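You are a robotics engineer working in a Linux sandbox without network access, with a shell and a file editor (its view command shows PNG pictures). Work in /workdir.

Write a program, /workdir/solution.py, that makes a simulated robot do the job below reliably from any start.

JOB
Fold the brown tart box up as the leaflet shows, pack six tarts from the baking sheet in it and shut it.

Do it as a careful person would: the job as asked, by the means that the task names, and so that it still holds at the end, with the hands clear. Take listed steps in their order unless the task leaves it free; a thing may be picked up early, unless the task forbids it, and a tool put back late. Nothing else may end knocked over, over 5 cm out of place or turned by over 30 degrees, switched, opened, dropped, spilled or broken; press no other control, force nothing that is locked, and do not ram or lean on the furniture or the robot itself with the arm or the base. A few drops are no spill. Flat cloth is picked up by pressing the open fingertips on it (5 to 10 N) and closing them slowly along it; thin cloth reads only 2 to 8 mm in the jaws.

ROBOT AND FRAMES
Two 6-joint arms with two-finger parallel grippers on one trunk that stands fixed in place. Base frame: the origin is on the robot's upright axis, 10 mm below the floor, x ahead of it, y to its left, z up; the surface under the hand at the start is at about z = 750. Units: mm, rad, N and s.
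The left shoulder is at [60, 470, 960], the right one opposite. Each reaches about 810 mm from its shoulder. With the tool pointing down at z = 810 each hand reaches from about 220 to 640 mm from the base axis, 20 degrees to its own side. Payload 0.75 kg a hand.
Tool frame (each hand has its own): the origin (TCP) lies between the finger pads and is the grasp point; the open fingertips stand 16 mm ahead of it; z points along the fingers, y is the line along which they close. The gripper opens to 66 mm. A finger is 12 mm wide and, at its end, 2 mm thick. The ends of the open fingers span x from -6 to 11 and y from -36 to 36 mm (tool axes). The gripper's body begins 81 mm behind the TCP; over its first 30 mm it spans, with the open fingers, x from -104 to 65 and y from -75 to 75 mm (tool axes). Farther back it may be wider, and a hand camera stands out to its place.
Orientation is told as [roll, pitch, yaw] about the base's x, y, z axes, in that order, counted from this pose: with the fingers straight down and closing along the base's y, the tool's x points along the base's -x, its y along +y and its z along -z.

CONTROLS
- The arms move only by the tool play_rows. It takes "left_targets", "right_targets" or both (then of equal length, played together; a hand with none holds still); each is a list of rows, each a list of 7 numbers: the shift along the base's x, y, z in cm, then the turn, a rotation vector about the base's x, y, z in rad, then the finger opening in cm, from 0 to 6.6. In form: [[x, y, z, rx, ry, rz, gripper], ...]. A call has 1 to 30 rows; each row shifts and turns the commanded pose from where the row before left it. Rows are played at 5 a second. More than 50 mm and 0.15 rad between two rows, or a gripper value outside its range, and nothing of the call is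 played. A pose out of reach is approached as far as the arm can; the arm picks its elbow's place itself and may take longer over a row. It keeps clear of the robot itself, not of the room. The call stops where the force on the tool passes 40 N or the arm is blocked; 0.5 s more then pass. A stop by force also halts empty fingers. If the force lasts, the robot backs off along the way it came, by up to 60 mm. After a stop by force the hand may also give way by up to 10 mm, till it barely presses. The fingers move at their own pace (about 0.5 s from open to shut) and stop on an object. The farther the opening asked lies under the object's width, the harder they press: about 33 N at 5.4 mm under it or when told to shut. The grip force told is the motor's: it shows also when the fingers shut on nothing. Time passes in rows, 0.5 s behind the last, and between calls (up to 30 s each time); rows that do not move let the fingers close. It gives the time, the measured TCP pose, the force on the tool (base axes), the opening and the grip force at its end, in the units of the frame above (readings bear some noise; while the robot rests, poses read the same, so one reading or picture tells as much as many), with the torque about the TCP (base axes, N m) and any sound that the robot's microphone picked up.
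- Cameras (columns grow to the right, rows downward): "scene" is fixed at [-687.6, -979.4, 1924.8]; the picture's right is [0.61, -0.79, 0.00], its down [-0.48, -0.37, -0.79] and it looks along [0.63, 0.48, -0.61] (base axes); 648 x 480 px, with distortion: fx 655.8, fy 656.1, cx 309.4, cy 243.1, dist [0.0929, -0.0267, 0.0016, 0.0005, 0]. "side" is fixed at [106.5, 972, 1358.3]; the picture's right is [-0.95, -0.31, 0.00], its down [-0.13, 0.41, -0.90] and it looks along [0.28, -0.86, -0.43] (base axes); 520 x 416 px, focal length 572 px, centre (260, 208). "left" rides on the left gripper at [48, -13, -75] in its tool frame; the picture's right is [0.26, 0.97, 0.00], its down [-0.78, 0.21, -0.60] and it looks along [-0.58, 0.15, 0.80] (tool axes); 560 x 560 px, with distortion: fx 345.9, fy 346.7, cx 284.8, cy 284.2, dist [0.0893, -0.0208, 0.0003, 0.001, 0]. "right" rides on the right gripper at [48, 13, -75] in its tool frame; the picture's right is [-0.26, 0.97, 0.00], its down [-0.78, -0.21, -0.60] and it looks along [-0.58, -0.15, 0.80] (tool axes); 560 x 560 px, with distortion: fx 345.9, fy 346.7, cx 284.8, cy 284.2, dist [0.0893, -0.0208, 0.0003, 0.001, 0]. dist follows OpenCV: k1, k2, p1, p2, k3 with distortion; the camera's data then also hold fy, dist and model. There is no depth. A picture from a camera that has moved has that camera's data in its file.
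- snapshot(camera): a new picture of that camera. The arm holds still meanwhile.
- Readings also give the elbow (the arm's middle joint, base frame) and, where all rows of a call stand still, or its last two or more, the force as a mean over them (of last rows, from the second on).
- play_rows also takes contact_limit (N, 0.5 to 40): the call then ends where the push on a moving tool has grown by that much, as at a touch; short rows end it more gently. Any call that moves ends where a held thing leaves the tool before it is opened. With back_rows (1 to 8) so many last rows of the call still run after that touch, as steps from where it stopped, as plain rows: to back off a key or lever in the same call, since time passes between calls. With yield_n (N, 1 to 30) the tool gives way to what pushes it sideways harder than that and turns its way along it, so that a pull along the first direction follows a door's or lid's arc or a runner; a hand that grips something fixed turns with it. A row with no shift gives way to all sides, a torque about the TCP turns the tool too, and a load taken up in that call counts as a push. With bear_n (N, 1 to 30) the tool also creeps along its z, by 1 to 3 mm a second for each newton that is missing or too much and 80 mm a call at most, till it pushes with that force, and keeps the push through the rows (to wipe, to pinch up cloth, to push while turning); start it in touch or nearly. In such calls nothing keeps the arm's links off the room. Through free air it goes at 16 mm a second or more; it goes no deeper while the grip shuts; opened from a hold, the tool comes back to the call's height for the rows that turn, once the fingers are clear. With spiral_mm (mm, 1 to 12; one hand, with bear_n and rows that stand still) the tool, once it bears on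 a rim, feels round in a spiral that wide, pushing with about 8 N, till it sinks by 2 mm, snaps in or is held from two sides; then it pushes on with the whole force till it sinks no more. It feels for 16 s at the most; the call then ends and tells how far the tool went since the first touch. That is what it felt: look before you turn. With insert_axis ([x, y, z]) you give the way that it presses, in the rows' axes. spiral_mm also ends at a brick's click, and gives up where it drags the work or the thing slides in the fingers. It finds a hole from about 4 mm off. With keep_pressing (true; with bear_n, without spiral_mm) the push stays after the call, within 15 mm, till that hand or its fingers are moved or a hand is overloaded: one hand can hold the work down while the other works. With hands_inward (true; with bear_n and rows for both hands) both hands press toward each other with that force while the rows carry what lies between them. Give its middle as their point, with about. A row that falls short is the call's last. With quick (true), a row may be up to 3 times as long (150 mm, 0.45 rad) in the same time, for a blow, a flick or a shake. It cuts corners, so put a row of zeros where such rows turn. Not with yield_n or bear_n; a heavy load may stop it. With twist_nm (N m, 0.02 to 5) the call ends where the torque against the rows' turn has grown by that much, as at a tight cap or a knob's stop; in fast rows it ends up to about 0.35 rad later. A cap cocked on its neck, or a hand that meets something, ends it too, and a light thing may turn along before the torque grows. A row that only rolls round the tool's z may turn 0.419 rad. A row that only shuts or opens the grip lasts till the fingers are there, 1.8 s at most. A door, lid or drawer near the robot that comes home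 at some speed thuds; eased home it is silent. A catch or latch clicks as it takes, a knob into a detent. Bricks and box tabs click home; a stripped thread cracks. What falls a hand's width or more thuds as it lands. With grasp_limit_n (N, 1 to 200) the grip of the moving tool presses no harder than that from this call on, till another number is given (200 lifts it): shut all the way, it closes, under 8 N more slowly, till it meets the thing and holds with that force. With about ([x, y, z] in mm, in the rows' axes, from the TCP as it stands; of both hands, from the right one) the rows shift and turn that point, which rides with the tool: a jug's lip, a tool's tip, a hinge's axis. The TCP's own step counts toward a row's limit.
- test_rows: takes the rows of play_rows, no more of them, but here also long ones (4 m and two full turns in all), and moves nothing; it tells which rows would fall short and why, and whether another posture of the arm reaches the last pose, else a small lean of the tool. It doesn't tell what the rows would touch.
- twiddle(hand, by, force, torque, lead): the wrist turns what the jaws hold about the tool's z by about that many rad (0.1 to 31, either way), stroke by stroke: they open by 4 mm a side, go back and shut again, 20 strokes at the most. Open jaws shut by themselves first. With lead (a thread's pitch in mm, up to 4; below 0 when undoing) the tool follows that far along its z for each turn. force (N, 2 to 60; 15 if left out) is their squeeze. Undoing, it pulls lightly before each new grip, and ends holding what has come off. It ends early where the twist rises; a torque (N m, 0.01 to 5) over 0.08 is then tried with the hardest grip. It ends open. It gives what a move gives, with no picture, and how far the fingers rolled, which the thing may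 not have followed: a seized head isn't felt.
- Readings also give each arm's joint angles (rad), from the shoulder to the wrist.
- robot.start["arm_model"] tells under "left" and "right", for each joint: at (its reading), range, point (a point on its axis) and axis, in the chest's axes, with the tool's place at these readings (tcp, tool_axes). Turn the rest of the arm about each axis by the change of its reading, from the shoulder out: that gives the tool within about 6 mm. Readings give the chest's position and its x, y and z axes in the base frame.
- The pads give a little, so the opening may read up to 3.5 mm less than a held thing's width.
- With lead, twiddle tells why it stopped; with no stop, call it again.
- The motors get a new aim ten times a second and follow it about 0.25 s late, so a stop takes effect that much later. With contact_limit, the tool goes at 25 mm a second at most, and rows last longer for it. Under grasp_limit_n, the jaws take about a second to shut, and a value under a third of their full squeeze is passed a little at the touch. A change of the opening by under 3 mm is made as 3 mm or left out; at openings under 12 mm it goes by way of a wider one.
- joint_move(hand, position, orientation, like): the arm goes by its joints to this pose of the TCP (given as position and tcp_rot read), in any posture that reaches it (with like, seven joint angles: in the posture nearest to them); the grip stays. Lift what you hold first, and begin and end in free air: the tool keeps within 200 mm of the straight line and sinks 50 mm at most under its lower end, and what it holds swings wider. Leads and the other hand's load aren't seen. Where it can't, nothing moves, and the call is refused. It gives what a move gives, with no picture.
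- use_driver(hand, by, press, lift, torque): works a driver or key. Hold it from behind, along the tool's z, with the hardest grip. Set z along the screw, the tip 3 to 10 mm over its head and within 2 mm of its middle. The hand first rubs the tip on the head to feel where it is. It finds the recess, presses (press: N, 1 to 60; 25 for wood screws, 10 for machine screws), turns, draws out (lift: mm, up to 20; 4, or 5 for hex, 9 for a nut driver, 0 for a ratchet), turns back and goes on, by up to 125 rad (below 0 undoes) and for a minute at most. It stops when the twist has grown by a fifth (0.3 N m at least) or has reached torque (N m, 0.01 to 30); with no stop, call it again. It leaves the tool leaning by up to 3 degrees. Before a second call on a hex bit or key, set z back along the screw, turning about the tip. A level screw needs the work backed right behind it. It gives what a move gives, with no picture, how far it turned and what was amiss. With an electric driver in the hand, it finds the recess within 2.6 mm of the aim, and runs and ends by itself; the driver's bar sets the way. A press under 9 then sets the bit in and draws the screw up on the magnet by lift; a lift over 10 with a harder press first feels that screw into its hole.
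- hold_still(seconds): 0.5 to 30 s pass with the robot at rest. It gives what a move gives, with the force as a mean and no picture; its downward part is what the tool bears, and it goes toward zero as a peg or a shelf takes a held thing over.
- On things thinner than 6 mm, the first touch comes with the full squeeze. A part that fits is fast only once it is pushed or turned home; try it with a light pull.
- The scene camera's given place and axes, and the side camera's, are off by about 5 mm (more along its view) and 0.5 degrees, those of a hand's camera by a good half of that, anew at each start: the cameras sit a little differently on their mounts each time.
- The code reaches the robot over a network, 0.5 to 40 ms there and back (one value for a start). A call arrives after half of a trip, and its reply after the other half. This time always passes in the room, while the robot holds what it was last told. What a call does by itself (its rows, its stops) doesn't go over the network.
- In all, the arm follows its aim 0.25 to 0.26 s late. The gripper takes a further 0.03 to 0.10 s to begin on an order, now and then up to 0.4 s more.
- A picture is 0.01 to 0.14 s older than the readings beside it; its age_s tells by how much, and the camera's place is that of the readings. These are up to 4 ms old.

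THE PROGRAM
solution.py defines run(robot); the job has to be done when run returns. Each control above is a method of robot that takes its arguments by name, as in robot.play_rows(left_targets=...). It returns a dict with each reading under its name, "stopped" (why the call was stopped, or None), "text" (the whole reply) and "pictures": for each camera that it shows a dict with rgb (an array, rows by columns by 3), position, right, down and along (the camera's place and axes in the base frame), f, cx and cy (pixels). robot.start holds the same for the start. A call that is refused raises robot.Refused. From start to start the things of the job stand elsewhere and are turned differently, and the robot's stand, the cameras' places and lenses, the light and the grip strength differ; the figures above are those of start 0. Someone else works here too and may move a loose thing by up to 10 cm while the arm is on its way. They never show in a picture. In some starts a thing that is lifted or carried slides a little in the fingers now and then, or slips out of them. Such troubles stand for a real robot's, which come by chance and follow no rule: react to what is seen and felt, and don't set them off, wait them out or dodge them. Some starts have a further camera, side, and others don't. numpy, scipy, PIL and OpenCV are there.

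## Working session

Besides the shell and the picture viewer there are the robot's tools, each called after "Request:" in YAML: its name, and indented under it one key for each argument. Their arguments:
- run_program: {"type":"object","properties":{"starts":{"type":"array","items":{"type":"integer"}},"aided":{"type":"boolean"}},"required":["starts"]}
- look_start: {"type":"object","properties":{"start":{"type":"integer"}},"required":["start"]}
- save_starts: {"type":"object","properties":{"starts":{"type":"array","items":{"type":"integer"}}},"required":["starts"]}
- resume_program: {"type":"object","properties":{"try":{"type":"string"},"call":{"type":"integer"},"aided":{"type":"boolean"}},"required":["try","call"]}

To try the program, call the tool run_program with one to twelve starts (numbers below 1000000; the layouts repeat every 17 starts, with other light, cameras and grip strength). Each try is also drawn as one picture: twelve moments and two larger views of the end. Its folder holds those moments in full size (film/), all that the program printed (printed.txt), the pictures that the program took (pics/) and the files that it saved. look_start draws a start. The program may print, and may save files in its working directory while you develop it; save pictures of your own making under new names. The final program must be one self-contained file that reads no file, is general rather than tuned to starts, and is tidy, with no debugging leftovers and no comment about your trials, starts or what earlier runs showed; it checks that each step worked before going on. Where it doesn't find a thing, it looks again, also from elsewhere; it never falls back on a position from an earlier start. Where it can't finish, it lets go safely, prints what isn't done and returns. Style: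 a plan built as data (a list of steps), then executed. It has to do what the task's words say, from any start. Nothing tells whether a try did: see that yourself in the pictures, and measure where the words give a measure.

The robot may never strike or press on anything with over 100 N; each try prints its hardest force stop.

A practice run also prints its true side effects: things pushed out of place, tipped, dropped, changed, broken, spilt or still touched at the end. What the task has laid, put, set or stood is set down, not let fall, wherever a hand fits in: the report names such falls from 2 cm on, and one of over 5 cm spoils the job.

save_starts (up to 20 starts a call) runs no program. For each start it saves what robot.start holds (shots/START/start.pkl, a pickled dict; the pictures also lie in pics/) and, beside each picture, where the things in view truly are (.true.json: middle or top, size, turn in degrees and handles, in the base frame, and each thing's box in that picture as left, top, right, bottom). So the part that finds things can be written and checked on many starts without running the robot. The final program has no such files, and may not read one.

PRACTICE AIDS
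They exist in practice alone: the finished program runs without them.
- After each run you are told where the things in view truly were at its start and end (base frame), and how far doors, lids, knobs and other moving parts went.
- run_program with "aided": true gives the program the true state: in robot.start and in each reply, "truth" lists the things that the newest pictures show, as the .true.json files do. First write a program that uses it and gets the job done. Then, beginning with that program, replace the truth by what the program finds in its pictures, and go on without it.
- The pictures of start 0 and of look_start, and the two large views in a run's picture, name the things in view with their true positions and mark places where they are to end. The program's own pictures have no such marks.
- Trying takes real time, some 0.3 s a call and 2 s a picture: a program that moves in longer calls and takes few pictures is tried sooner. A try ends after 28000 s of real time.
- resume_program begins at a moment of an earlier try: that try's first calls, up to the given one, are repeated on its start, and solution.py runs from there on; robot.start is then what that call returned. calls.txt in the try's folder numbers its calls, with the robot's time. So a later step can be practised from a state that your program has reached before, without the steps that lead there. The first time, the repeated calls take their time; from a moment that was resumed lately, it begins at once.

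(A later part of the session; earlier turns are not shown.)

```bash
cd /workdir; ls dev; wc -l dev/p_*.py dev/y1.py dev/x11.py
```

```text
V.npy
ba.py
cal.py
cam.py
dry.py
e1.py
e10.py
e11.py
e12.py
e13.py
e14.py
e2.py
e3.py
e4.py
e5.py
e6.py
e7.py
e8.py
e9.py
fit0.py
fits12.pkl
fits13.pkl
fits5.pkl
fits7.pkl
half.json
hinges.py
kfit.py
kfit2.py
kin.py
last.sh
lib.py
lib0.py
lib1.py
lib2.py
mk.sh
mk2.sh
mkcal.py
mont.py
mosaic.npy
mosaic.py
p_arm.py
p_box.py
p_dev.py
p_fold.py
plot.py
sfit.py
sfit2.py
top.py
x1.py
x10.py
x11.py
x12.py
x13.py
x2.py
x3.py
x4.py
x5.py
x6.py
x7.py
x8.py
x9.py
y1.py
y1t.py
  256 dev/p_arm.py
   80 dev/p_box.py
   56 dev/p_dev.py
   61 dev/p_fold.py
   89 dev/y1.py
   24 dev/x11.py
  566 total
```

```bash
cd /workdir; cat dev/p_arm.py dev/p_box.py
```

```text
import re
from dataclasses import dataclass, field, replace

import cv2
import numpy as np
from scipy.spatial.transform import Rotation

X, Y, Z = np.eye(3)
DOWN = np.diag([-1.0, 1.0, -1.0])
HANDS = ("left", "right")


class Failed(Exception):
    """A step could not be done."""


class Stopped(Exception):
    """The robot ended a move early."""


class Unreachable(Exception):
    """No posture of the arm gives the pose."""


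def vec(*values):
    return np.array(values, float)


def cos(degrees):
    return np.cos(np.radians(degrees))


def sin(degrees):
    return np.sin(np.radians(degrees))


def heading(degrees):
    return vec(cos(degrees), sin(degrees), 0)


def spin(rotation_vector):
    return cv2.Rodrigues(np.asarray(rotation_vector, float))[0]


def turn(axis, degrees):
    return spin(np.radians(degrees) * axis)


def rotation_vector(matrix):
    return Rotation.from_matrix(matrix).as_rotvec()


def tool(yaw, tilt=0.0, toward=0.0):
    """Tool axes: the hand camera looks toward `yaw`; the fingers lean by `tilt` to point toward `toward`."""
    return turn(heading(toward - 90), tilt) @ turn(Z, yaw) @ DOWN


@dataclass
class Pose:
    """The point between the fingertips, the tool axes, the opening, and a force to bear with at `lever` along y."""
    p: np.ndarray
    R: np.ndarray
    gap: float
    force: np.ndarray = field(default_factory=lambda: np.zeros(3))
    lever: float = 0.0

    def up(self, height, **changes):
        return replace(self, p=self.p + height * Z, force=np.zeros(3), **changes)


# ---------------------------------------------------------------- the arms

UPPER_ARM, FOREARM, WRIST_TO_TCP, TCP_TO_TIPS = vec(59.55, 0, 300), 300.0, 199.8, 16.0
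JOINT_RANGE = np.array([[-3.05, 3.05], [-1.81, 1.22], [0.04, 3.1], [-3.05, 3.05], [-1.83, 2.19], [-3.05, 3.05]])
JOINT_STIFFNESS = vec(65, 330, 300, 15, 55, 15)
JOINT_FRICTION = vec(3.5, 12, 7, 15, 6, 15) / 1000
USUAL_POSTURE = vec(0, 0, 1, 0, 1, 0)


class Arm:
    """Kinematics of one arm, with its calibration and a model of its sag and friction."""

    def __init__(self, name):
        self.name = name
        self.side = 1.0 if name == "right" else -1.0
        self.shoulder = vec(60, -470 * self.side, 960)
        self.offsets, self.shift = np.zeros(6), np.zeros(3)
        self.direction, self.travel = np.zeros(6), np.zeros(6)
        self.lag = np.c_[np.zeros(6), vec(0, 0.003, 0.002, 0.04, 0.02, 0), -JOINT_FRICTION, np.zeros(6)]
        spreads = ((0, 0), (0.002, 0.001), (0.004, 0.002), (0.03, 0.01), (0.02, 0.005), (0, 0))
        self.lag_covariance = np.array([np.diag([0.006, sag, 0.004, load]) ** 2 for sag, load in spreads])

    def links(self, q):
        """Points on the six joint axes, the axes, the TCP and the tool axes."""
        waist = spin(self.side * q[0] * Z)
        upper = waist @ spin(q[1] * Y)
        fore = upper @ spin(q[2] * Y)
        rolled = fore @ spin(self.side * q[3] * Z)
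        R = rolled @ spin(q[4] * Y) @ spin(self.side * q[5] * Z)
        elbow = self.shoulder + upper @ UPPER_ARM
        wrist = elbow + FOREARM * fore[:, 2]
        points = np.array([self.shoulder, self.shoulder, elbow, wrist, wrist, wrist])
        axes = np.array([self.side * Z, waist[:, 1], waist[:, 1], self.side * fore[:, 2], rolled[:, 1],
                         self.side * R[:, 2]])
        return points, axes, wrist + WRIST_TO_TCP * R[:, 2], R

    def joints(self, tcp, R, near):
        wrist = tcp - WRIST_TO_TCP * R[:, 2] - self.shoulder
        upper, crank = np.linalg.norm(UPPER_ARM), np.arctan2(UPPER_ARM[0], UPPER_ARM[2])
        cosine = (wrist @ wrist - upper ** 2 - FOREARM ** 2) / (2 * upper * FOREARM)
        if abs(cosine) > 1:
            raise Unreachable
        bend, waist = np.arccos(cosine), np.arctan2(wrist[1], wrist[0])
        shoulder = (np.arctan2(np.hypot(wrist[0], wrist[1]), wrist[2]) - crank
                    - np.arctan2(FOREARM * np.sin(bend), upper + FOREARM * cosine))
        M = (spin(waist * Z) @ spin((shoulder + bend + crank) * Y)).T @ R
        options = []
        for flip in (1, -1):
            q = vec(self.side * waist, shoulder, bend + crank,
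                    self.side * np.arctan2(flip * M[1, 2], flip * M[0, 2]), flip * np.arccos(np.clip(M[2, 2], -1, 1)),
                    self.side * np.arctan2(flip * M[2, 1], -flip * M[2, 0]))
            if (q > JOINT_RANGE[:, 0]).all() and (q < JOINT_RANGE[:, 1]).all():
                options.append(q)
        if not options:
            raise Unreachable
        return min(options, key=lambda q: np.abs(q - near) @ [1, 1, 1, 2, 1, 1])

    def solve(self, pose, near):
        """The joint readings at which the fingertips truly stand at the pose."""
        return self.joints(pose.p - TCP_TO_TIPS * pose.R[:, 2] - self.shift, pose.R, near) - self.offsets

    def tips(self, q=None):
        _, _, tcp, R = self.links((self.q if q is None else q) + self.offsets)
        return Pose(tcp + self.shift + TCP_TO_TIPS * R[:, 2], R, self.gap)

    def read(self, reply):
        q = np.array(reply[self.name + "_joint angles"])[[0, 1, 3, 4, 5, 6]]
        points, axes, tcp, _ = self.links(q)
        jacobian = np.cross(axes, tcp - points)[:3].T
        finer = np.linalg.lstsq(jacobian, reply[self.name + "_position"] - tcp, rcond=0.05)[0]
        self.q = q + np.r_[np.clip(finer, -0.001, 0.001), 0, 0, 0]
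        self.gap = reply[self.name + "_finger_gap"]
        self.grip = reply[self.name + "_gripper_force"]
        self.force = np.array(reply[self.name + "_ft_force"])

    def lag_terms(self, q, direction):
        points, axes, _, R = self.links(q)
        shoulder, elbow, wrist = points[1:4]
        centres = np.array([0.3 * shoulder + 0.7 * elbow, 0.65 * elbow + 0.35 * wrist, 0.17 * elbow + 0.83 * wrist,
                            wrist + R @ vec(0, 0, 47), wrist + R @ vec(10, 0, 105)])
        carried = np.triu(np.ones((6, 5)), -1) * vec(0.79, 0.32, 0.41, 0.115, 0.59)
        arms = carried @ centres - carried.sum(1)[:, None] * points
        weight = 9.81e-3 * (arms[:, 0] * axes[:, 1] - arms[:, 1] * axes[:, 0])
        return np.c_[np.ones(6), weight, direction, direction * (np.abs(weight) - [0, 6, 3, 0, 0, 0])]

    def command(self, q, pose):
        """The TCP pose to ask for, so that the soft joints come to q and bear with the pose's force."""
        step, self.planned = q - self.planned, q
        self.travel = np.where(step * self.direction >= 0, self.travel, 0) + np.abs(step)
        self.direction = np.clip(self.direction + step / 0.002, -1, 1)
        direction = self.direction.copy()
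        if pose.force[2] < -3:
            direction[1] = 0.6 + 0.4 * direction[1]
        points, axes, tcp, R = self.links(q)
        torque = np.cross(axes, tcp + R @ vec(0, pose.lever, TCP_TO_TIPS) - points) @ pose.force / 1000
        self.asked = q - (self.lag_terms(q, direction) * self.lag).sum(1) + torque / JOINT_STIFFNESS
        return self.links(self.asked)[2:]

    def learn(self):
        """Refine sag and friction from where a move through free air has come to rest."""
        for j, terms in enumerate(self.lag_terms(self.q, self.direction)):
            miss = self.q[j] - self.asked[j] - self.lag[j] @ terms
            if self.travel[j] > 0.03 and abs(miss) < 0.08:
                spread = self.lag_covariance[j] @ terms
                gain = spread / (terms @ spread + 0.002 ** 2)
                self.lag[j] += gain * miss
                self.lag_covariance[j] -= np.outer(gain, spread)

    def line(self, start, goal, q, speed):
        """Joint postures and poses, one for each row, along the straight way from start to goal."""
        swing = rotation_vector(goal.R @ start.R.T)
        rows = int(max(np.linalg.norm(goal.p - start.p), 100 * np.linalg.norm(swing), abs(goal.gap - start.gap) / 2,
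                       np.linalg.norm(goal.force - start.force)) / speed) + 1
        path = []
        for t in np.arange(1, rows + 1) / rows:
            pose = Pose(start.p + t * (goal.p - start.p), spin(t * swing) @ start.R, start.gap + t * (goal.gap - start.gap),
                        start.force + t * (goal.force - start.force), start.lever + t * (goal.lever - start.lever))
            before, q = q, self.solve(pose, q)
            parts = int(np.abs(q - before).max() / 0.15) + 1
            path += [(before + (q - before) * (k + 1) / parts, pose) for k in range(parts)]
        return path


class Mover:
    """Plays paths on the robot and keeps track of what each arm was last told."""

    def __init__(self, robot):
        self.robot = robot
        self.arms = {name: Arm(name) for name in HANDS}
        self.take(robot.start)

    def take(self, reply):
        self.reply = reply
        for arm in self.arms.values():
            arm.read(reply)

    def anchor(self, arm):
        """Make the commanded pose a known one, a little above where the hand is in free air."""
        tcp, R = arm.links(arm.q)[2:]
        arm.aim = (tcp + 15 * Z, R)
        self.take(self.robot.joint_move(hand=arm.name, position=arm.aim[0].tolist(),
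                                        orientation=Rotation.from_matrix(R @ DOWN).as_euler("xyz").tolist(),
                                        like=np.insert(arm.q, 2, 0).tolist()))
        arm.planned, arm.goal, arm.anchored = arm.q, arm.tips(), True

    def play(self, arm, path, holding=False, **options):
        """Play the path; unless something is being carried, go on where the robot merely misses a thing in the jaws."""
        rows, places = [], []
        for place, (q, pose) in enumerate(path):
            aim = arm.command(q, pose)
            shift, swing = aim[0] - arm.aim[0], rotation_vector(aim[1] @ arm.aim[1].T)
            parts = int(max(np.linalg.norm(shift) / 48, np.linalg.norm(swing) / 0.145)) + 1
            rows += [np.r_[shift / 10 / parts, swing / parts, np.clip(pose.gap, 0, 66) / 10].tolist()] * parts
            places += [place] * parts
            arm.aim, arm.goal = aim, pose
        for first in range(0, len(rows), 30):
            self.take(self.robot.play_rows(**{arm.name + "_targets": rows[first:first + 30]}, **options))
            reason = self.reply["stopped"] or ("the arm fell short" if "out of reach" in self.reply["text"] else "")
            if reason:
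                for each in self.arms.values():
                    each.planned, each.goal, each.anchored, each.direction = each.q, each.tips(), False, np.zeros(6)
                    each.aim = each.command(each.q, each.goal)
                if holding or "left the tool" not in reason:
                    raise Stopped(reason)
                row = re.search(r"in row (\d+)", self.reply["text"])
                done = min(first + (int(row.group(1)) if row else 30), len(rows))
                return self.play(arm, path[min(places[done - 1] + 1, len(path) - 1):], **options)

    def glide(self, arm, *poses, speed=6, **options):
        """Go through the poses in straight lines, by `speed` mm a row."""
        path, start = [(arm.planned, None)], arm.goal
        for pose in poses:
            path += arm.line(start, pose, path[-1][0], speed)
            start = pose
        self.play(arm, path[1:], **options)

    def swing(self, arm, pose, q=None):
        """Go to the pose through free air by the joints."""
        start, q = arm.planned, arm.solve(pose, USUAL_POSTURE) if q is None else q
        rows = int(max(np.abs(q - start).max() / 0.13, np.linalg.norm(arm.goal.p - pose.p) / 35)) + 1
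        shares = np.r_[np.arange(1, rows) / rows, 1 - 0.3 / rows, 1]
        self.play(arm, [(start + t * (q - start), pose) for t in shares])
        arm.learn()

    def grip(self, arm, gap, limit=200):
        self.play(arm, [(arm.planned, replace(arm.goal, gap=gap))] * 2, grasp_limit_n=limit)


# ---------------------------------------------------------------- the box

CARD = 3.0


@dataclass
class Panel:
    """A face of the flat blank: the face it hangs on, a point of that crease, the way out from it, its outline."""
    parent: str
    crease: tuple
    outward: float
    outline: list

    @property
    def length(self):
        return max((np.array(self.outline) - self.crease) @ heading(self.outward)[:2])


def mirrored(points):
    return [(-x, y) for x, y in reversed(points)]


def blank():
    """The faces in the box's frame: x toward the far side, y toward the front, origin under the floor's middle."""
    def both(half):
        return half + mirrored(half)

    panels = {
        "floor": Panel("", (0, 0), 0, both([(106.4, -81.6), (106.4, 81.6)])),
        "front wall": Panel("floor", (0, 81.6), 90, both([(108, 81.6), (108, 132.7)])),
        "wall top": Panel("front wall", (0, 132.7), 90, both([(104.2, 132.7), (103.8, 139.4)])),
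        "inner wall": Panel("wall top", (0, 139.4), 90, both([(103.8, 139.4), (101.1, 186.8)])),
        "back wall": Panel("floor", (0, -81.6), -90, both([(106.5, -132.6), (106.5, -81.6)])),
        "lid": Panel("back wall", (0, -132.6), -90, both([(102.2, -285.6), (102.2, -132.6)])),
        "flap": Panel("lid", (0, -285.6), -90, both([(85.6, -328), (97.3, -285.6)])),
    }
    for name, sign in (("far", 1), ("near", -1)):
        def place(points):
            return points if sign > 0 else mirrored(points)

        ear = [(109.5, 78.2), (155.6, 78.2), (155.6, 116.5), (145.8, 136.1), (109.5, 136.1)]
        wing = [(102.2, -278.8), (145, -262), (145, -186), (136, -168.3), (125.2, -152.3), (112.9, -141.4), (102.2, -138.4)]
        side = [(106.4, -78.2), (157.6, -78.2), (157.6, 78.2), (106.4, 78.2)]
        panels[name + " side"] = Panel("floor", (106.4 * sign, 0), 90 - 90 * sign, place(side))
        panels[name + " front ear"] = Panel(name + " side", (106.4 * sign, 78.2), 90, place(ear))
        panels[name + " back ear"] = Panel(name + " side", (106.4 * sign, -78.2), -90,
                                           place([(x, -y) for x, y in reversed(ear)]))
        panels[name + " wing"] = Panel("lid", (102.2 * sign, -224), 90 - 90 * sign, place(wing))
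    return panels


PANELS = blank()


@dataclass
class Box:
    """Where the box is, and how far each crease is folded, in degrees."""
    origin: np.ndarray
    yaw: float
    angles: dict = field(default_factory=lambda: dict.fromkeys(PANELS, 0.0))

    def place(self, pose):
        """The pose, given in the box's frame, in the base frame."""
        R = turn(Z, self.yaw)
        return replace(pose, p=self.origin + R @ pose.p, R=R @ pose.R, force=R @ pose.force)

    def local(self, point):
        return (point - self.origin) @ turn(Z, self.yaw)

    def frames(self):
        """For each face, the rotation and shift that take its flat coordinates to the base frame."""
        frames = {"floor": (turn(Z, self.yaw), self.origin)}
        for name, panel in PANELS.items():
            if panel.parent:
                R, t = frames[panel.parent]
                fold, pivot = turn(heading(panel.outward - 90), self.angles[name]), vec(*panel.crease, CARD / 2)
                frames[name] = (R @ fold, t + R @ (pivot - fold @ pivot))
        return frames
```

```bash
cd /workdir; cat dev/p_fold.py dev/p_dev.py dev/y1.py dev/x11.py; cat dev/mk2.sh dev/last.sh
```

```text
TOE_IN, START_TILT, MOST_TILT, SLIDING = 5.5, -3.0, 45.0, 60.0


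class Stroke:
    """One finger bears on the card inside a crease; the other takes the face's edge up and over as the hand leans in."""

    def __init__(self, crease, outward, length, yaw, start, inside, lean=0.0):
        self.crease, self.outward, self.length, self.yaw = vec(*crease, 0), outward, length, yaw
        self.start, self.inside, self.lean = start, inside, lean

    def edge(self, angle, tilt):
        """The face's outer edge from the bearing fingertip: across the jaws, and up along the fingers."""
        out = self.inside + self.length * cos(angle) + CARD / 2 * sin(angle)
        high = self.length * sin(angle) - CARD / 2 * (1 + cos(angle)) - 2 * sin(max(tilt, 0))
        return out * cos(tilt) + high * sin(tilt), high * cos(tilt) - out * sin(tilt)

    def gap(self, angle, tilt):
        if angle < 90 + tilt - TOE_IN:
            across, along = self.edge(angle, tilt)
            return across - along * sin(TOE_IN)
        high = CARD / 2 + 2 * sin(max(tilt, 0))
        return (CARD / 2 + self.inside * sin(angle) + high * cos(angle)) / sin(angle - tilt)

    def pose(self, tilt, gap, press=0.0, squeeze=0.0):
        R, out = tool(self.yaw, tilt, self.outward), heading(self.outward)
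        sign = np.sign(R[:, 1] @ out)
        tip = self.crease - self.inside * out + (CARD - 0.3 + 2 * sin(max(tilt, 0))) * Z
        tip, R = tip - 6 * abs(sin(self.lean)) * R[:, 2], R @ turn(Y, -self.lean)
        leaning = tilt > START_TILT
        return Pose(tip + sign * R[:, 1] * gap / 2, R, gap - squeeze, -press * (Z + 0.15 * leaning * out),
                    -sign * gap / 2 * leaning)

    def lifting(self):
        """Pairs of fold angle and tilt at which the edge stays put on the pad."""
        held, pairs = self.edge(self.start, START_TILT)[1], [(self.start, START_TILT)]
        tilts = np.arange(START_TILT, 90, 0.25)
        while pairs[-1][0] - pairs[-1][1] < SLIDING:
            angle = pairs[-1][0] + 6
            tilt = min(tilts, key=lambda t: abs(self.edge(angle, t)[1] - held))
            if tilt > MOST_TILT:
                break
            pairs.append((angle, tilt))
        return pairs

    def closing(self, goal):
        """The pairs that follow once the edge can slide on the pad; at last the fingertip pushes the face."""
        first, leaning = self.lifting()[-1]
        pairs, radius = [], self.length - 19
        for angle in np.linspace(first, goal, int((goal - first) / 6) + 2)[1:] if first - leaning >= SLIDING else []:
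            upright = max(angle, 90)
            tilt = np.degrees(np.arctan2(radius * sin(upright) - CARD / 2 * (1 + cos(upright)) + 2,
                                         self.inside + radius * cos(upright)))
            share = min(1, (angle - first) / min(30, goal - first))
            tilt = leaning + share * (min(tilt, MOST_TILT) - leaning)
            across, along = self.edge(angle, tilt)
            if across + along * sin(TOE_IN) < 2:
                break
            pairs.append((angle, tilt))
        return pairs


# ---------------------------------------------------------------- DEV ONLY
import os, pickle, time
np.set_printoptions(precision=2, suppress=True, linewidth=200)
class Logger:
    def __init__(s,robot):
        s._r=robot; s.start=robot.start; s.Refused=robot.Refused; s._f=open('log.pkl','wb'); s.n=0; s.truth={}; s._put('start',{},robot.start)
    def _put(s,name,kw,o):
        for t in o.get('truth',[]): s.truth[short(t['name'])]=t
        for l in o['text'].split('\n') if name not in ('start','snapshot') else []:
            if not l.startswith(('left_','right_','clock','chest','right joints','left joints','stops so')): print(f'#{s.n} TEXT',l[:150])
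        e={k:v for k,v in o.items() if k!='pictures'}
        e['pictures']={c:{**p,'rgb':cv2.imencode('.png',p['rgb'])[1]} for c,p in o.get('pictures',{}).items()}
        pickle.dump((name,kw,e),s._f); s._f.flush()
    def __getattr__(s,name):
        def f(**kw):
            s.n+=1
            o=getattr(s._r,name)(**kw); s._put(name,kw,o); return o
        return f
    def state(s):
        if 'floor' not in s.truth: return ''
        b=s.truth['floor']; now={k:round(t['now']) for k,t in s.truth.items() if 'now' in t}; now['box']=(*b['centre'],round((b['yaw'])%360-180),b['tilt']); old=s.__dict__.get('old',{}); s.old=now
        return ' '.join(f"{ {'front wall':'c1','wall top':'c2','inner wall':'c3','back wall':'c4'}.get(k) or (''.join(w[0] for w in k.split()).upper() if ' ' in k else k)}={v}" for k,v in now.items() if old.get(k,0)!=v).replace('FW=','FW=')
def short(n):
    if not n.startswith('brown'): return n
    return n[15:].replace('left','far').replace('right','near').replace('lid ','') or 'floor'
_dbg=open('dbg.txt','w') if os.path.exists('printed.txt') else None
if _dbg:
    def print(*a): _dbg.write(' '.join(map(str,a))+'\n'); _dbg.flush()
def true_box(T,z):
    b=T['floor']; box=Box(vec(*b['centre'][:2],z),b['yaw']%360-180)
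    for k in PANELS: box.angles[k]=T.get(k,{}).get('now',0.0)
    return box
class Lab(Mover):
    def __init__(s,robot):
        super().__init__(Logger(robot)); s.L,s.R=s.arms['left'],s.arms['right']
        for a in s.arms.values(): c=np.array(CAL[KEY][a.name]); a.offsets,a.shift=c[:6],c[6:9]; s.anchor(a)
        s.look()
    def look(s,*cams):
        for c in cams: s.robot.snapshot(camera=c)
        s.box=true_box(s.robot.truth,TZ)
        if cams: print(f'#{s.robot.n} look',s.robot.state())
    def warm(s,a):
        for p,y,t in (((380,-250,200),0,10),((450,-380,140),30,25),((330,-180,230),-20,0),((360,-300,180),10,15)):
            s.swing(a,Pose(vec(p[0],p[1]*a.side,TZ+p[2]),tool(y*a.side,t,90*a.side),66))
    def go(s,a,*poses,tag='',**k):
        try: s.glide(a,*[s.box.place(p) for p in poses],**k)
        except Stopped: tag=f'{tag} STOPPED'
        if tag is not None: s.show(a,tag)
    def fly(s,a,pose,q=None):
        if not a.anchored: s.anchor(a)
        s.swing(a,s.box.place(pose),q)
    def show(s,a,tag=''):
        t=a.tips(); R=turn(Z,s.box.yaw)
        print(f"#{s.robot.n} {a.name[0]} {tag}",s.box.local(t.p).round(1),'e',((t.p-a.goal.p)@R).round(1),'F',(a.force@R).round(),f'g {a.gap}/{a.goal.gap:.0f} {a.grip}',s.robot.state())
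KEY=398; TZ=739.0
def stroke(m,c,out,L,yaw,start,goal,inside=26,lean=0,press=None,over=0,stay=False):
    a=m.R; first=start<12; press=press or 20; reach=L*cos(start)+1.5*sin(start)+5; tuck=min(L*sin(start)*.148+3.5,L*sin(start)*.5); reach-=tuck
    d=min(16 if first else 99,inside,65.5-reach); k=Stroke(c,out,L,yaw,start,d,lean); G=d+reach
    p=k.pose(START_TILT,G); w=replace(p,p=p.p+(tuck+over)*heading(out)); m.fly(a,w.up(75)); m.go(a,w.up(max(7,L*sin(start)*.5)),speed=10,tag=None)
    m.go(a,p.up(2),p,replace(p,force=-6*Z),speed=3,tag=f'down {d:.0f}')
    def at(t,share,gap): q=k.pose(t,g,press); return replace(q,lever=q.lever*share,gap=gap)
    if start<45:
        k.inside-=2; k.crease=k.crease-heading(out)*1; g=k.gap(start,START_TILT); C=k.lifting()
        m.go(a,k.pose(START_TILT,g,6),k.pose(START_TILT,g,6),at(-2.9,.3,g),speed=4,tag=None,grasp_limit_n=9)
        sl=9 if first else 6
        m.go(a,at(-2.8,.5,g-sl),at(-2.6,.7,g-sl),at(-2.3,.9,g-sl),at(-1.5,1,g-sl),at(0,1,g-sl),*[k.pose(t,k.gap(f,t),press-t/12,sl*np.clip((SLIDING-f+t)/25,0,1)) for f,t in C[1:]],speed=15,tag=str(np.round(C[-1])),grasp_limit_n=9 if first else 7)
        C2=k.closing(goal); C+=C2
    else:
        C=k.lifting()[1:]+k.closing(goal); C2=C; m.go(a,k.pose(-2.9,G,press),speed=4,tag=None)
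    if C2: m.go(a,*[k.pose(t,k.gap(f,t),press) for f,t in C2],speed=7,tag=str(np.round(C[-1])),grasp_limit_n=200)
    f,t=C[-1]
    if stay: return k,t
    m.robot.hold_still(seconds=3)
    back=[k.pose(u,k.gap(h,u),8) for h,u in C[::-2] if 110<h<f-5] if f>145 else [k.pose(t,min(66,k.gap(f,t)+12),8)]; t=max(t,30)
    m.go(a,*back,k.pose(t*.5,66,5),k.pose(t*.4,66).up(10),k.pose(0,66).up(75),speed=12,tag='free',grasp_limit_n=200); m.look()
    return f
def inner(m,n=1):
    for i in range(n):
        m.fly(m.R,Pose(vec(-20,120,120),tool(0),66)); m.look('right'); A=m.box.angles; t=A['wall top']+A['inner wall']; print('-- inner',t)
        stroke(m,vec(-20,132.7),90,54.1,0,t*.94,80)
def fold(m,name,along,yaw,goal,inside=26,lean=0):
    P=PANELS[name]; c=vec(*P.crease)+along*heading(P.outward+90)[:2]
    m.fly(m.R,Pose(vec(*c,150),tool(yaw),66)); m.look('right')
    for i in range(6):
        print('--',name,m.box.angles[name])
        if stroke(m,c,P.outward,P.length,yaw,m.box.angles[name],goal,inside,lean)>goal-3: break
def hold(m,name,along,rho,yaw,gap=30,angle=None):
    P=PANELS[name]; f=m.box.angles[name] if angle is None else angle
    return Pose(vec(*P.crease,1.5)+along*heading(P.outward+90)+rho*(cos(f)*heading(P.outward)+sin(f)*Z),tool(yaw,f-90,P.outward),gap)
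def carry(m,name,x,y,yaw):
    a=m.R; p=hold(m,name,0,22,90,45,91); m.fly(a,p.up(60)); m.go(a,replace(p,p=p.p-35*p.R[:,2]),p,speed=8,tag='at'); m.grip(a,0,20); p=replace(p,gap=0)
    m.box=Box(vec(x,y,TZ),yaw,m.box.angles); m.go(a,p,speed=10,tag='moved'); m.grip(a,45); p=replace(p,gap=45); m.go(a,replace(p,p=p.p-60*p.R[:,2]),speed=15,tag='off'); m.look()

def ear(m,name,A=(20,-39),end=152,lean=0,press=19,flip=False):
    a=m.R; sx=1 if 'far' in name else -1; sy=1 if 'front' in name else -1; H=vec(*PANELS[name].crease,0); ea,eb=-sx*X,sy*Y
    Lr=turn(Y,sx*lean); tipA=H+A[0]*ea+A[1]*eb+3*Z; A=vec(*A)
    def pose(d,gap,press=0):
        v=sin(d)*ea+cos(d)*eb; o=np.degrees(np.arctan2(v[1],v[0])); R=Lr@tool(o+sg*90,6+lean*max(0,-sin(d)),o); s=np.sign(R[:,1]@v)
        return Pose(tipA+s*R[:,1]*gap/2,R,gap,-press*Z,-s*gap/2)
    v=sin(-18)*ea+cos(-18)*eb; mid=np.degrees(np.arctan2(v[1],v[0])); w=m.box.place(Pose(H,np.eye(3),0)).p-a.shoulder; az=np.degrees(np.arctan2(w[1],w[0]))
    sg=max((1,-1),key=lambda s:cos(mid+s*90+m.box.yaw-az))
    path=[(-65,66),(-18,66),(0,58),(14,44),(30,30),(46,18),(end-90,6)]
    p=pose(*path[0]); m.fly(a,p.up(130)); m.look('right'); m.go(a,p.up(60),p.up(6),speed=10,tag=None); m.go(a,p,pose(*path[0],press),speed=3,tag='down')
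    fine=lambda P:[pose(*(np.array(P[i])*(1-u)+np.array(P[i+1])*u),press) for i in range(len(P)-1) for u in (.34,.67,1)]
    m.go(a,*fine(path),speed=9,tag='end'); m.robot.hold_still(seconds=3)
    q=pose(0,58); m.go(a,pose(46,20,press),pose(30,33,press),pose(14,47,press),pose(0,58,5),q.up(6),q.up(130),speed=14,tag='free'); m.look('right')
def chain(c1,c2,c3):
    d=lambda f:vec(0,cos(f),sin(f)); p2=vec(0,81.6,1.5)+51.1*d(c1); p3=p2+6.7*d(c1+c2); return p2,p3,p3+47.4*d(c1+c2+c3),d
def press_floor(m,a,x,y,yaw,tilt,toward,press=20):
    p=Pose(vec(x,y,3+6*sin(tilt)),tool(yaw,tilt,toward),8); m.fly(a,p.up(90)); m.go(a,p.up(6),speed=12,tag=None); m.go(a,p,replace(p,force=-press*Z),speed=4,tag='hold'); return p
def spatula(x,c,s,tilt,gap=66,yaw=0):
    _,_,E,d=chain(*c); f=sum(c); R=turn(Z,25*np.clip((c[0]-35)/45,0,1))@tool(yaw,tilt,-90); sg=np.sign(R[1,1]); tip=E+1.5*d(f-90)-s*d(max(f,90-tilt-5.5))+x*X
    return Pose(tip-sg*R[:,1]*gap/2,R,gap)

def straddle(x,c,s,gap,tilt=0,yaw=0):
    _,_,E,d=chain(*c); f=sum(c); R=tool(yaw,tilt,90); sg=np.sign(R[1,1]); tip=E+1.5*d(f-90)-s*d(f)+x*X
    if gap is None: gap=83.1-tip[1]-(52-tip[2])*.096+1
    return Pose(tip+sg*R[:,1]*gap/2,R,gap)

def fold2(m,goal,inside):
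    m.fly(m.R,Pose(vec(0,110,150),tool(0),66)); m.look('right')
    for i in range(7):
        A=m.box.angles; t=A['wall top']+A['inner wall']*.88; print('-- c2',t)
        if stroke(m,vec(0,132.7),90,54.1,0,t,goal,inside)>goal-3: break

def fold3(m,goal):
    m.fly(m.R,Pose(vec(0,110,150),tool(0),66)); m.look('right')
    for i in range(7):
        A=m.box.angles; t=A['wall top']*1.14+A['inner wall']; print('-- c3',t)
        if stroke(m,vec(0,139.4),90,47.4,0,t,goal if t>55 else min(goal,140),2 if t<20 else 26 if t<55 else 54,press=20)>goal-3: break
def vee(x,c1,rho,gap,tilt=45,lean=0):
    d=lambda f:vec(0,cos(f),sin(f)); E=vec(x,81.6,1.5)+59.3*d(c1)+1.5*d(c1-90); R=tool(0,tilt,-90); sg=np.sign(R[1,1])
    tip=E-(59.3-rho)*d(max(c1,90-tilt-5.5))
    return Pose(tip-sg*R[:,1]*gap/2,R@turn(Y,-lean),gap)
def straddle(x,c,r,gap=None,yaw=0,lean=10):
    _,p3,_,d=chain(*c); f=sum(c); R=tool(yaw); tip=p3+1.5*d(f-90)+r*d(f)+x*X
    if gap is None: gap=83.1-tip[1]
    return Pose(tip+Y*gap/2,R@turn(Y,lean),gap)

def cap(x,y,z,gap,tilt=45):
    R=tool(0,tilt,-90); return Pose(vec(x,y,z)+np.sign(R[1,1])*R[:,1]*gap/2,R,gap)
def hood(x,c,r,gap,off=0):
    _,p3,_,d=chain(*c); f=sum(c); t=p3+(1.5+off)*d(f-90)+r*d(f); return cap(x,t[1],t[2],gap)
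def run(robot):
    m=Lab(robot); m.warm(m.R); m.warm(m.L); a,b=m.L,m.R
    m.fly(m.R,Pose(vec(0,0,150),tool(90),66)); m.look('right')
    carry(m,'near side',390,-220,0)
    m.fly(m.R,Pose(vec(0,0,150),tool(90),66)); m.look('right')
    carry(m,'far side',385,-185,0)
    m.fly(m.R,Pose(vec(0,60,150),tool(0),66)); m.look('right'); x=-78
    m.fly(a,cap(x-20,200,190,60))
    k,t=stroke(m,vec(12,81.6),90,59.3,0,m.box.angles['front wall'],88,18,press=20,stay=True); m.look('left')
    m.go(a,cap(x,56,115,60),cap(x,56,75,60),speed=12,tag='over')
    for z in (60,52): m.go(a,cap(x,56,z,48),speed=4,tag='cap')
    m.look('left','right')
    g=b.goal; s=np.sign(g.R[1,1]); g=replace(g,p=g.p+s*g.R[:,1]*(66-g.gap)/2,gap=66,lever=-s*33); m.glide(b,g,g.up(3),replace(g.up(3),p=g.p+3*Z-70*g.R[:,2]),replace(g.up(3),p=g.p+70*Z-90*g.R[:,2]),speed=10); m.show(b,'off'); x=66; m.look()
    q=straddle(x,(84,10,100),26,50); m.fly(b,q.up(70)); m.look('right','left')
    m.go(b,q.up(5),straddle(x,(84,12,112),26,32),speed=6,tag='on')
    g=a.goal; m.glide(a,replace(g,p=g.p+vec(0,0,15),gap=66),replace(g,p=g.p+vec(-25,60,40),gap=66),replace(g,p=g.p+vec(-50,160,90),gap=66),speed=12); m.show(a,'away')
    for C,r in (((88,25,108),28),((90,35,110),32),((90,50,110),36),((90,65,105),40),((90,90,90),42)):
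        m.go(b,straddle(x,C,r),speed=4,tag=str(C))
        if b.force[2]>22: break
    else:
        for i in range(3):
            m.grip(b,0); m.robot.hold_still(seconds=2); m.show(b,'pinch'); m.glide(b,replace(b.goal,force=-15*Z)); m.show(b,'press'); m.glide(b,b.goal.up(0,gap=18)); m.show(b,'ease')
    m.look('left','right'); m.glide(b,b.goal.up(0)); m.grip(b,40); m.show(b,'open'); m.glide(b,b.goal.up(100),speed=15)
    m.look('left','right','scene')
cd /workdir/dev; cat p_arm.py p_box.py cal.py p_dev.py p_fold.py "$@" > ../solution.py
cd /workdir; date; cat $(ls -d runs/* | tail -1)/dbg.txt | tr -s ' ' | sed 's/\.0,/,/g; s/\.0\]/]/g; s/\. / /g; s/\.\]/]/g; s/\[ /[/g'
```

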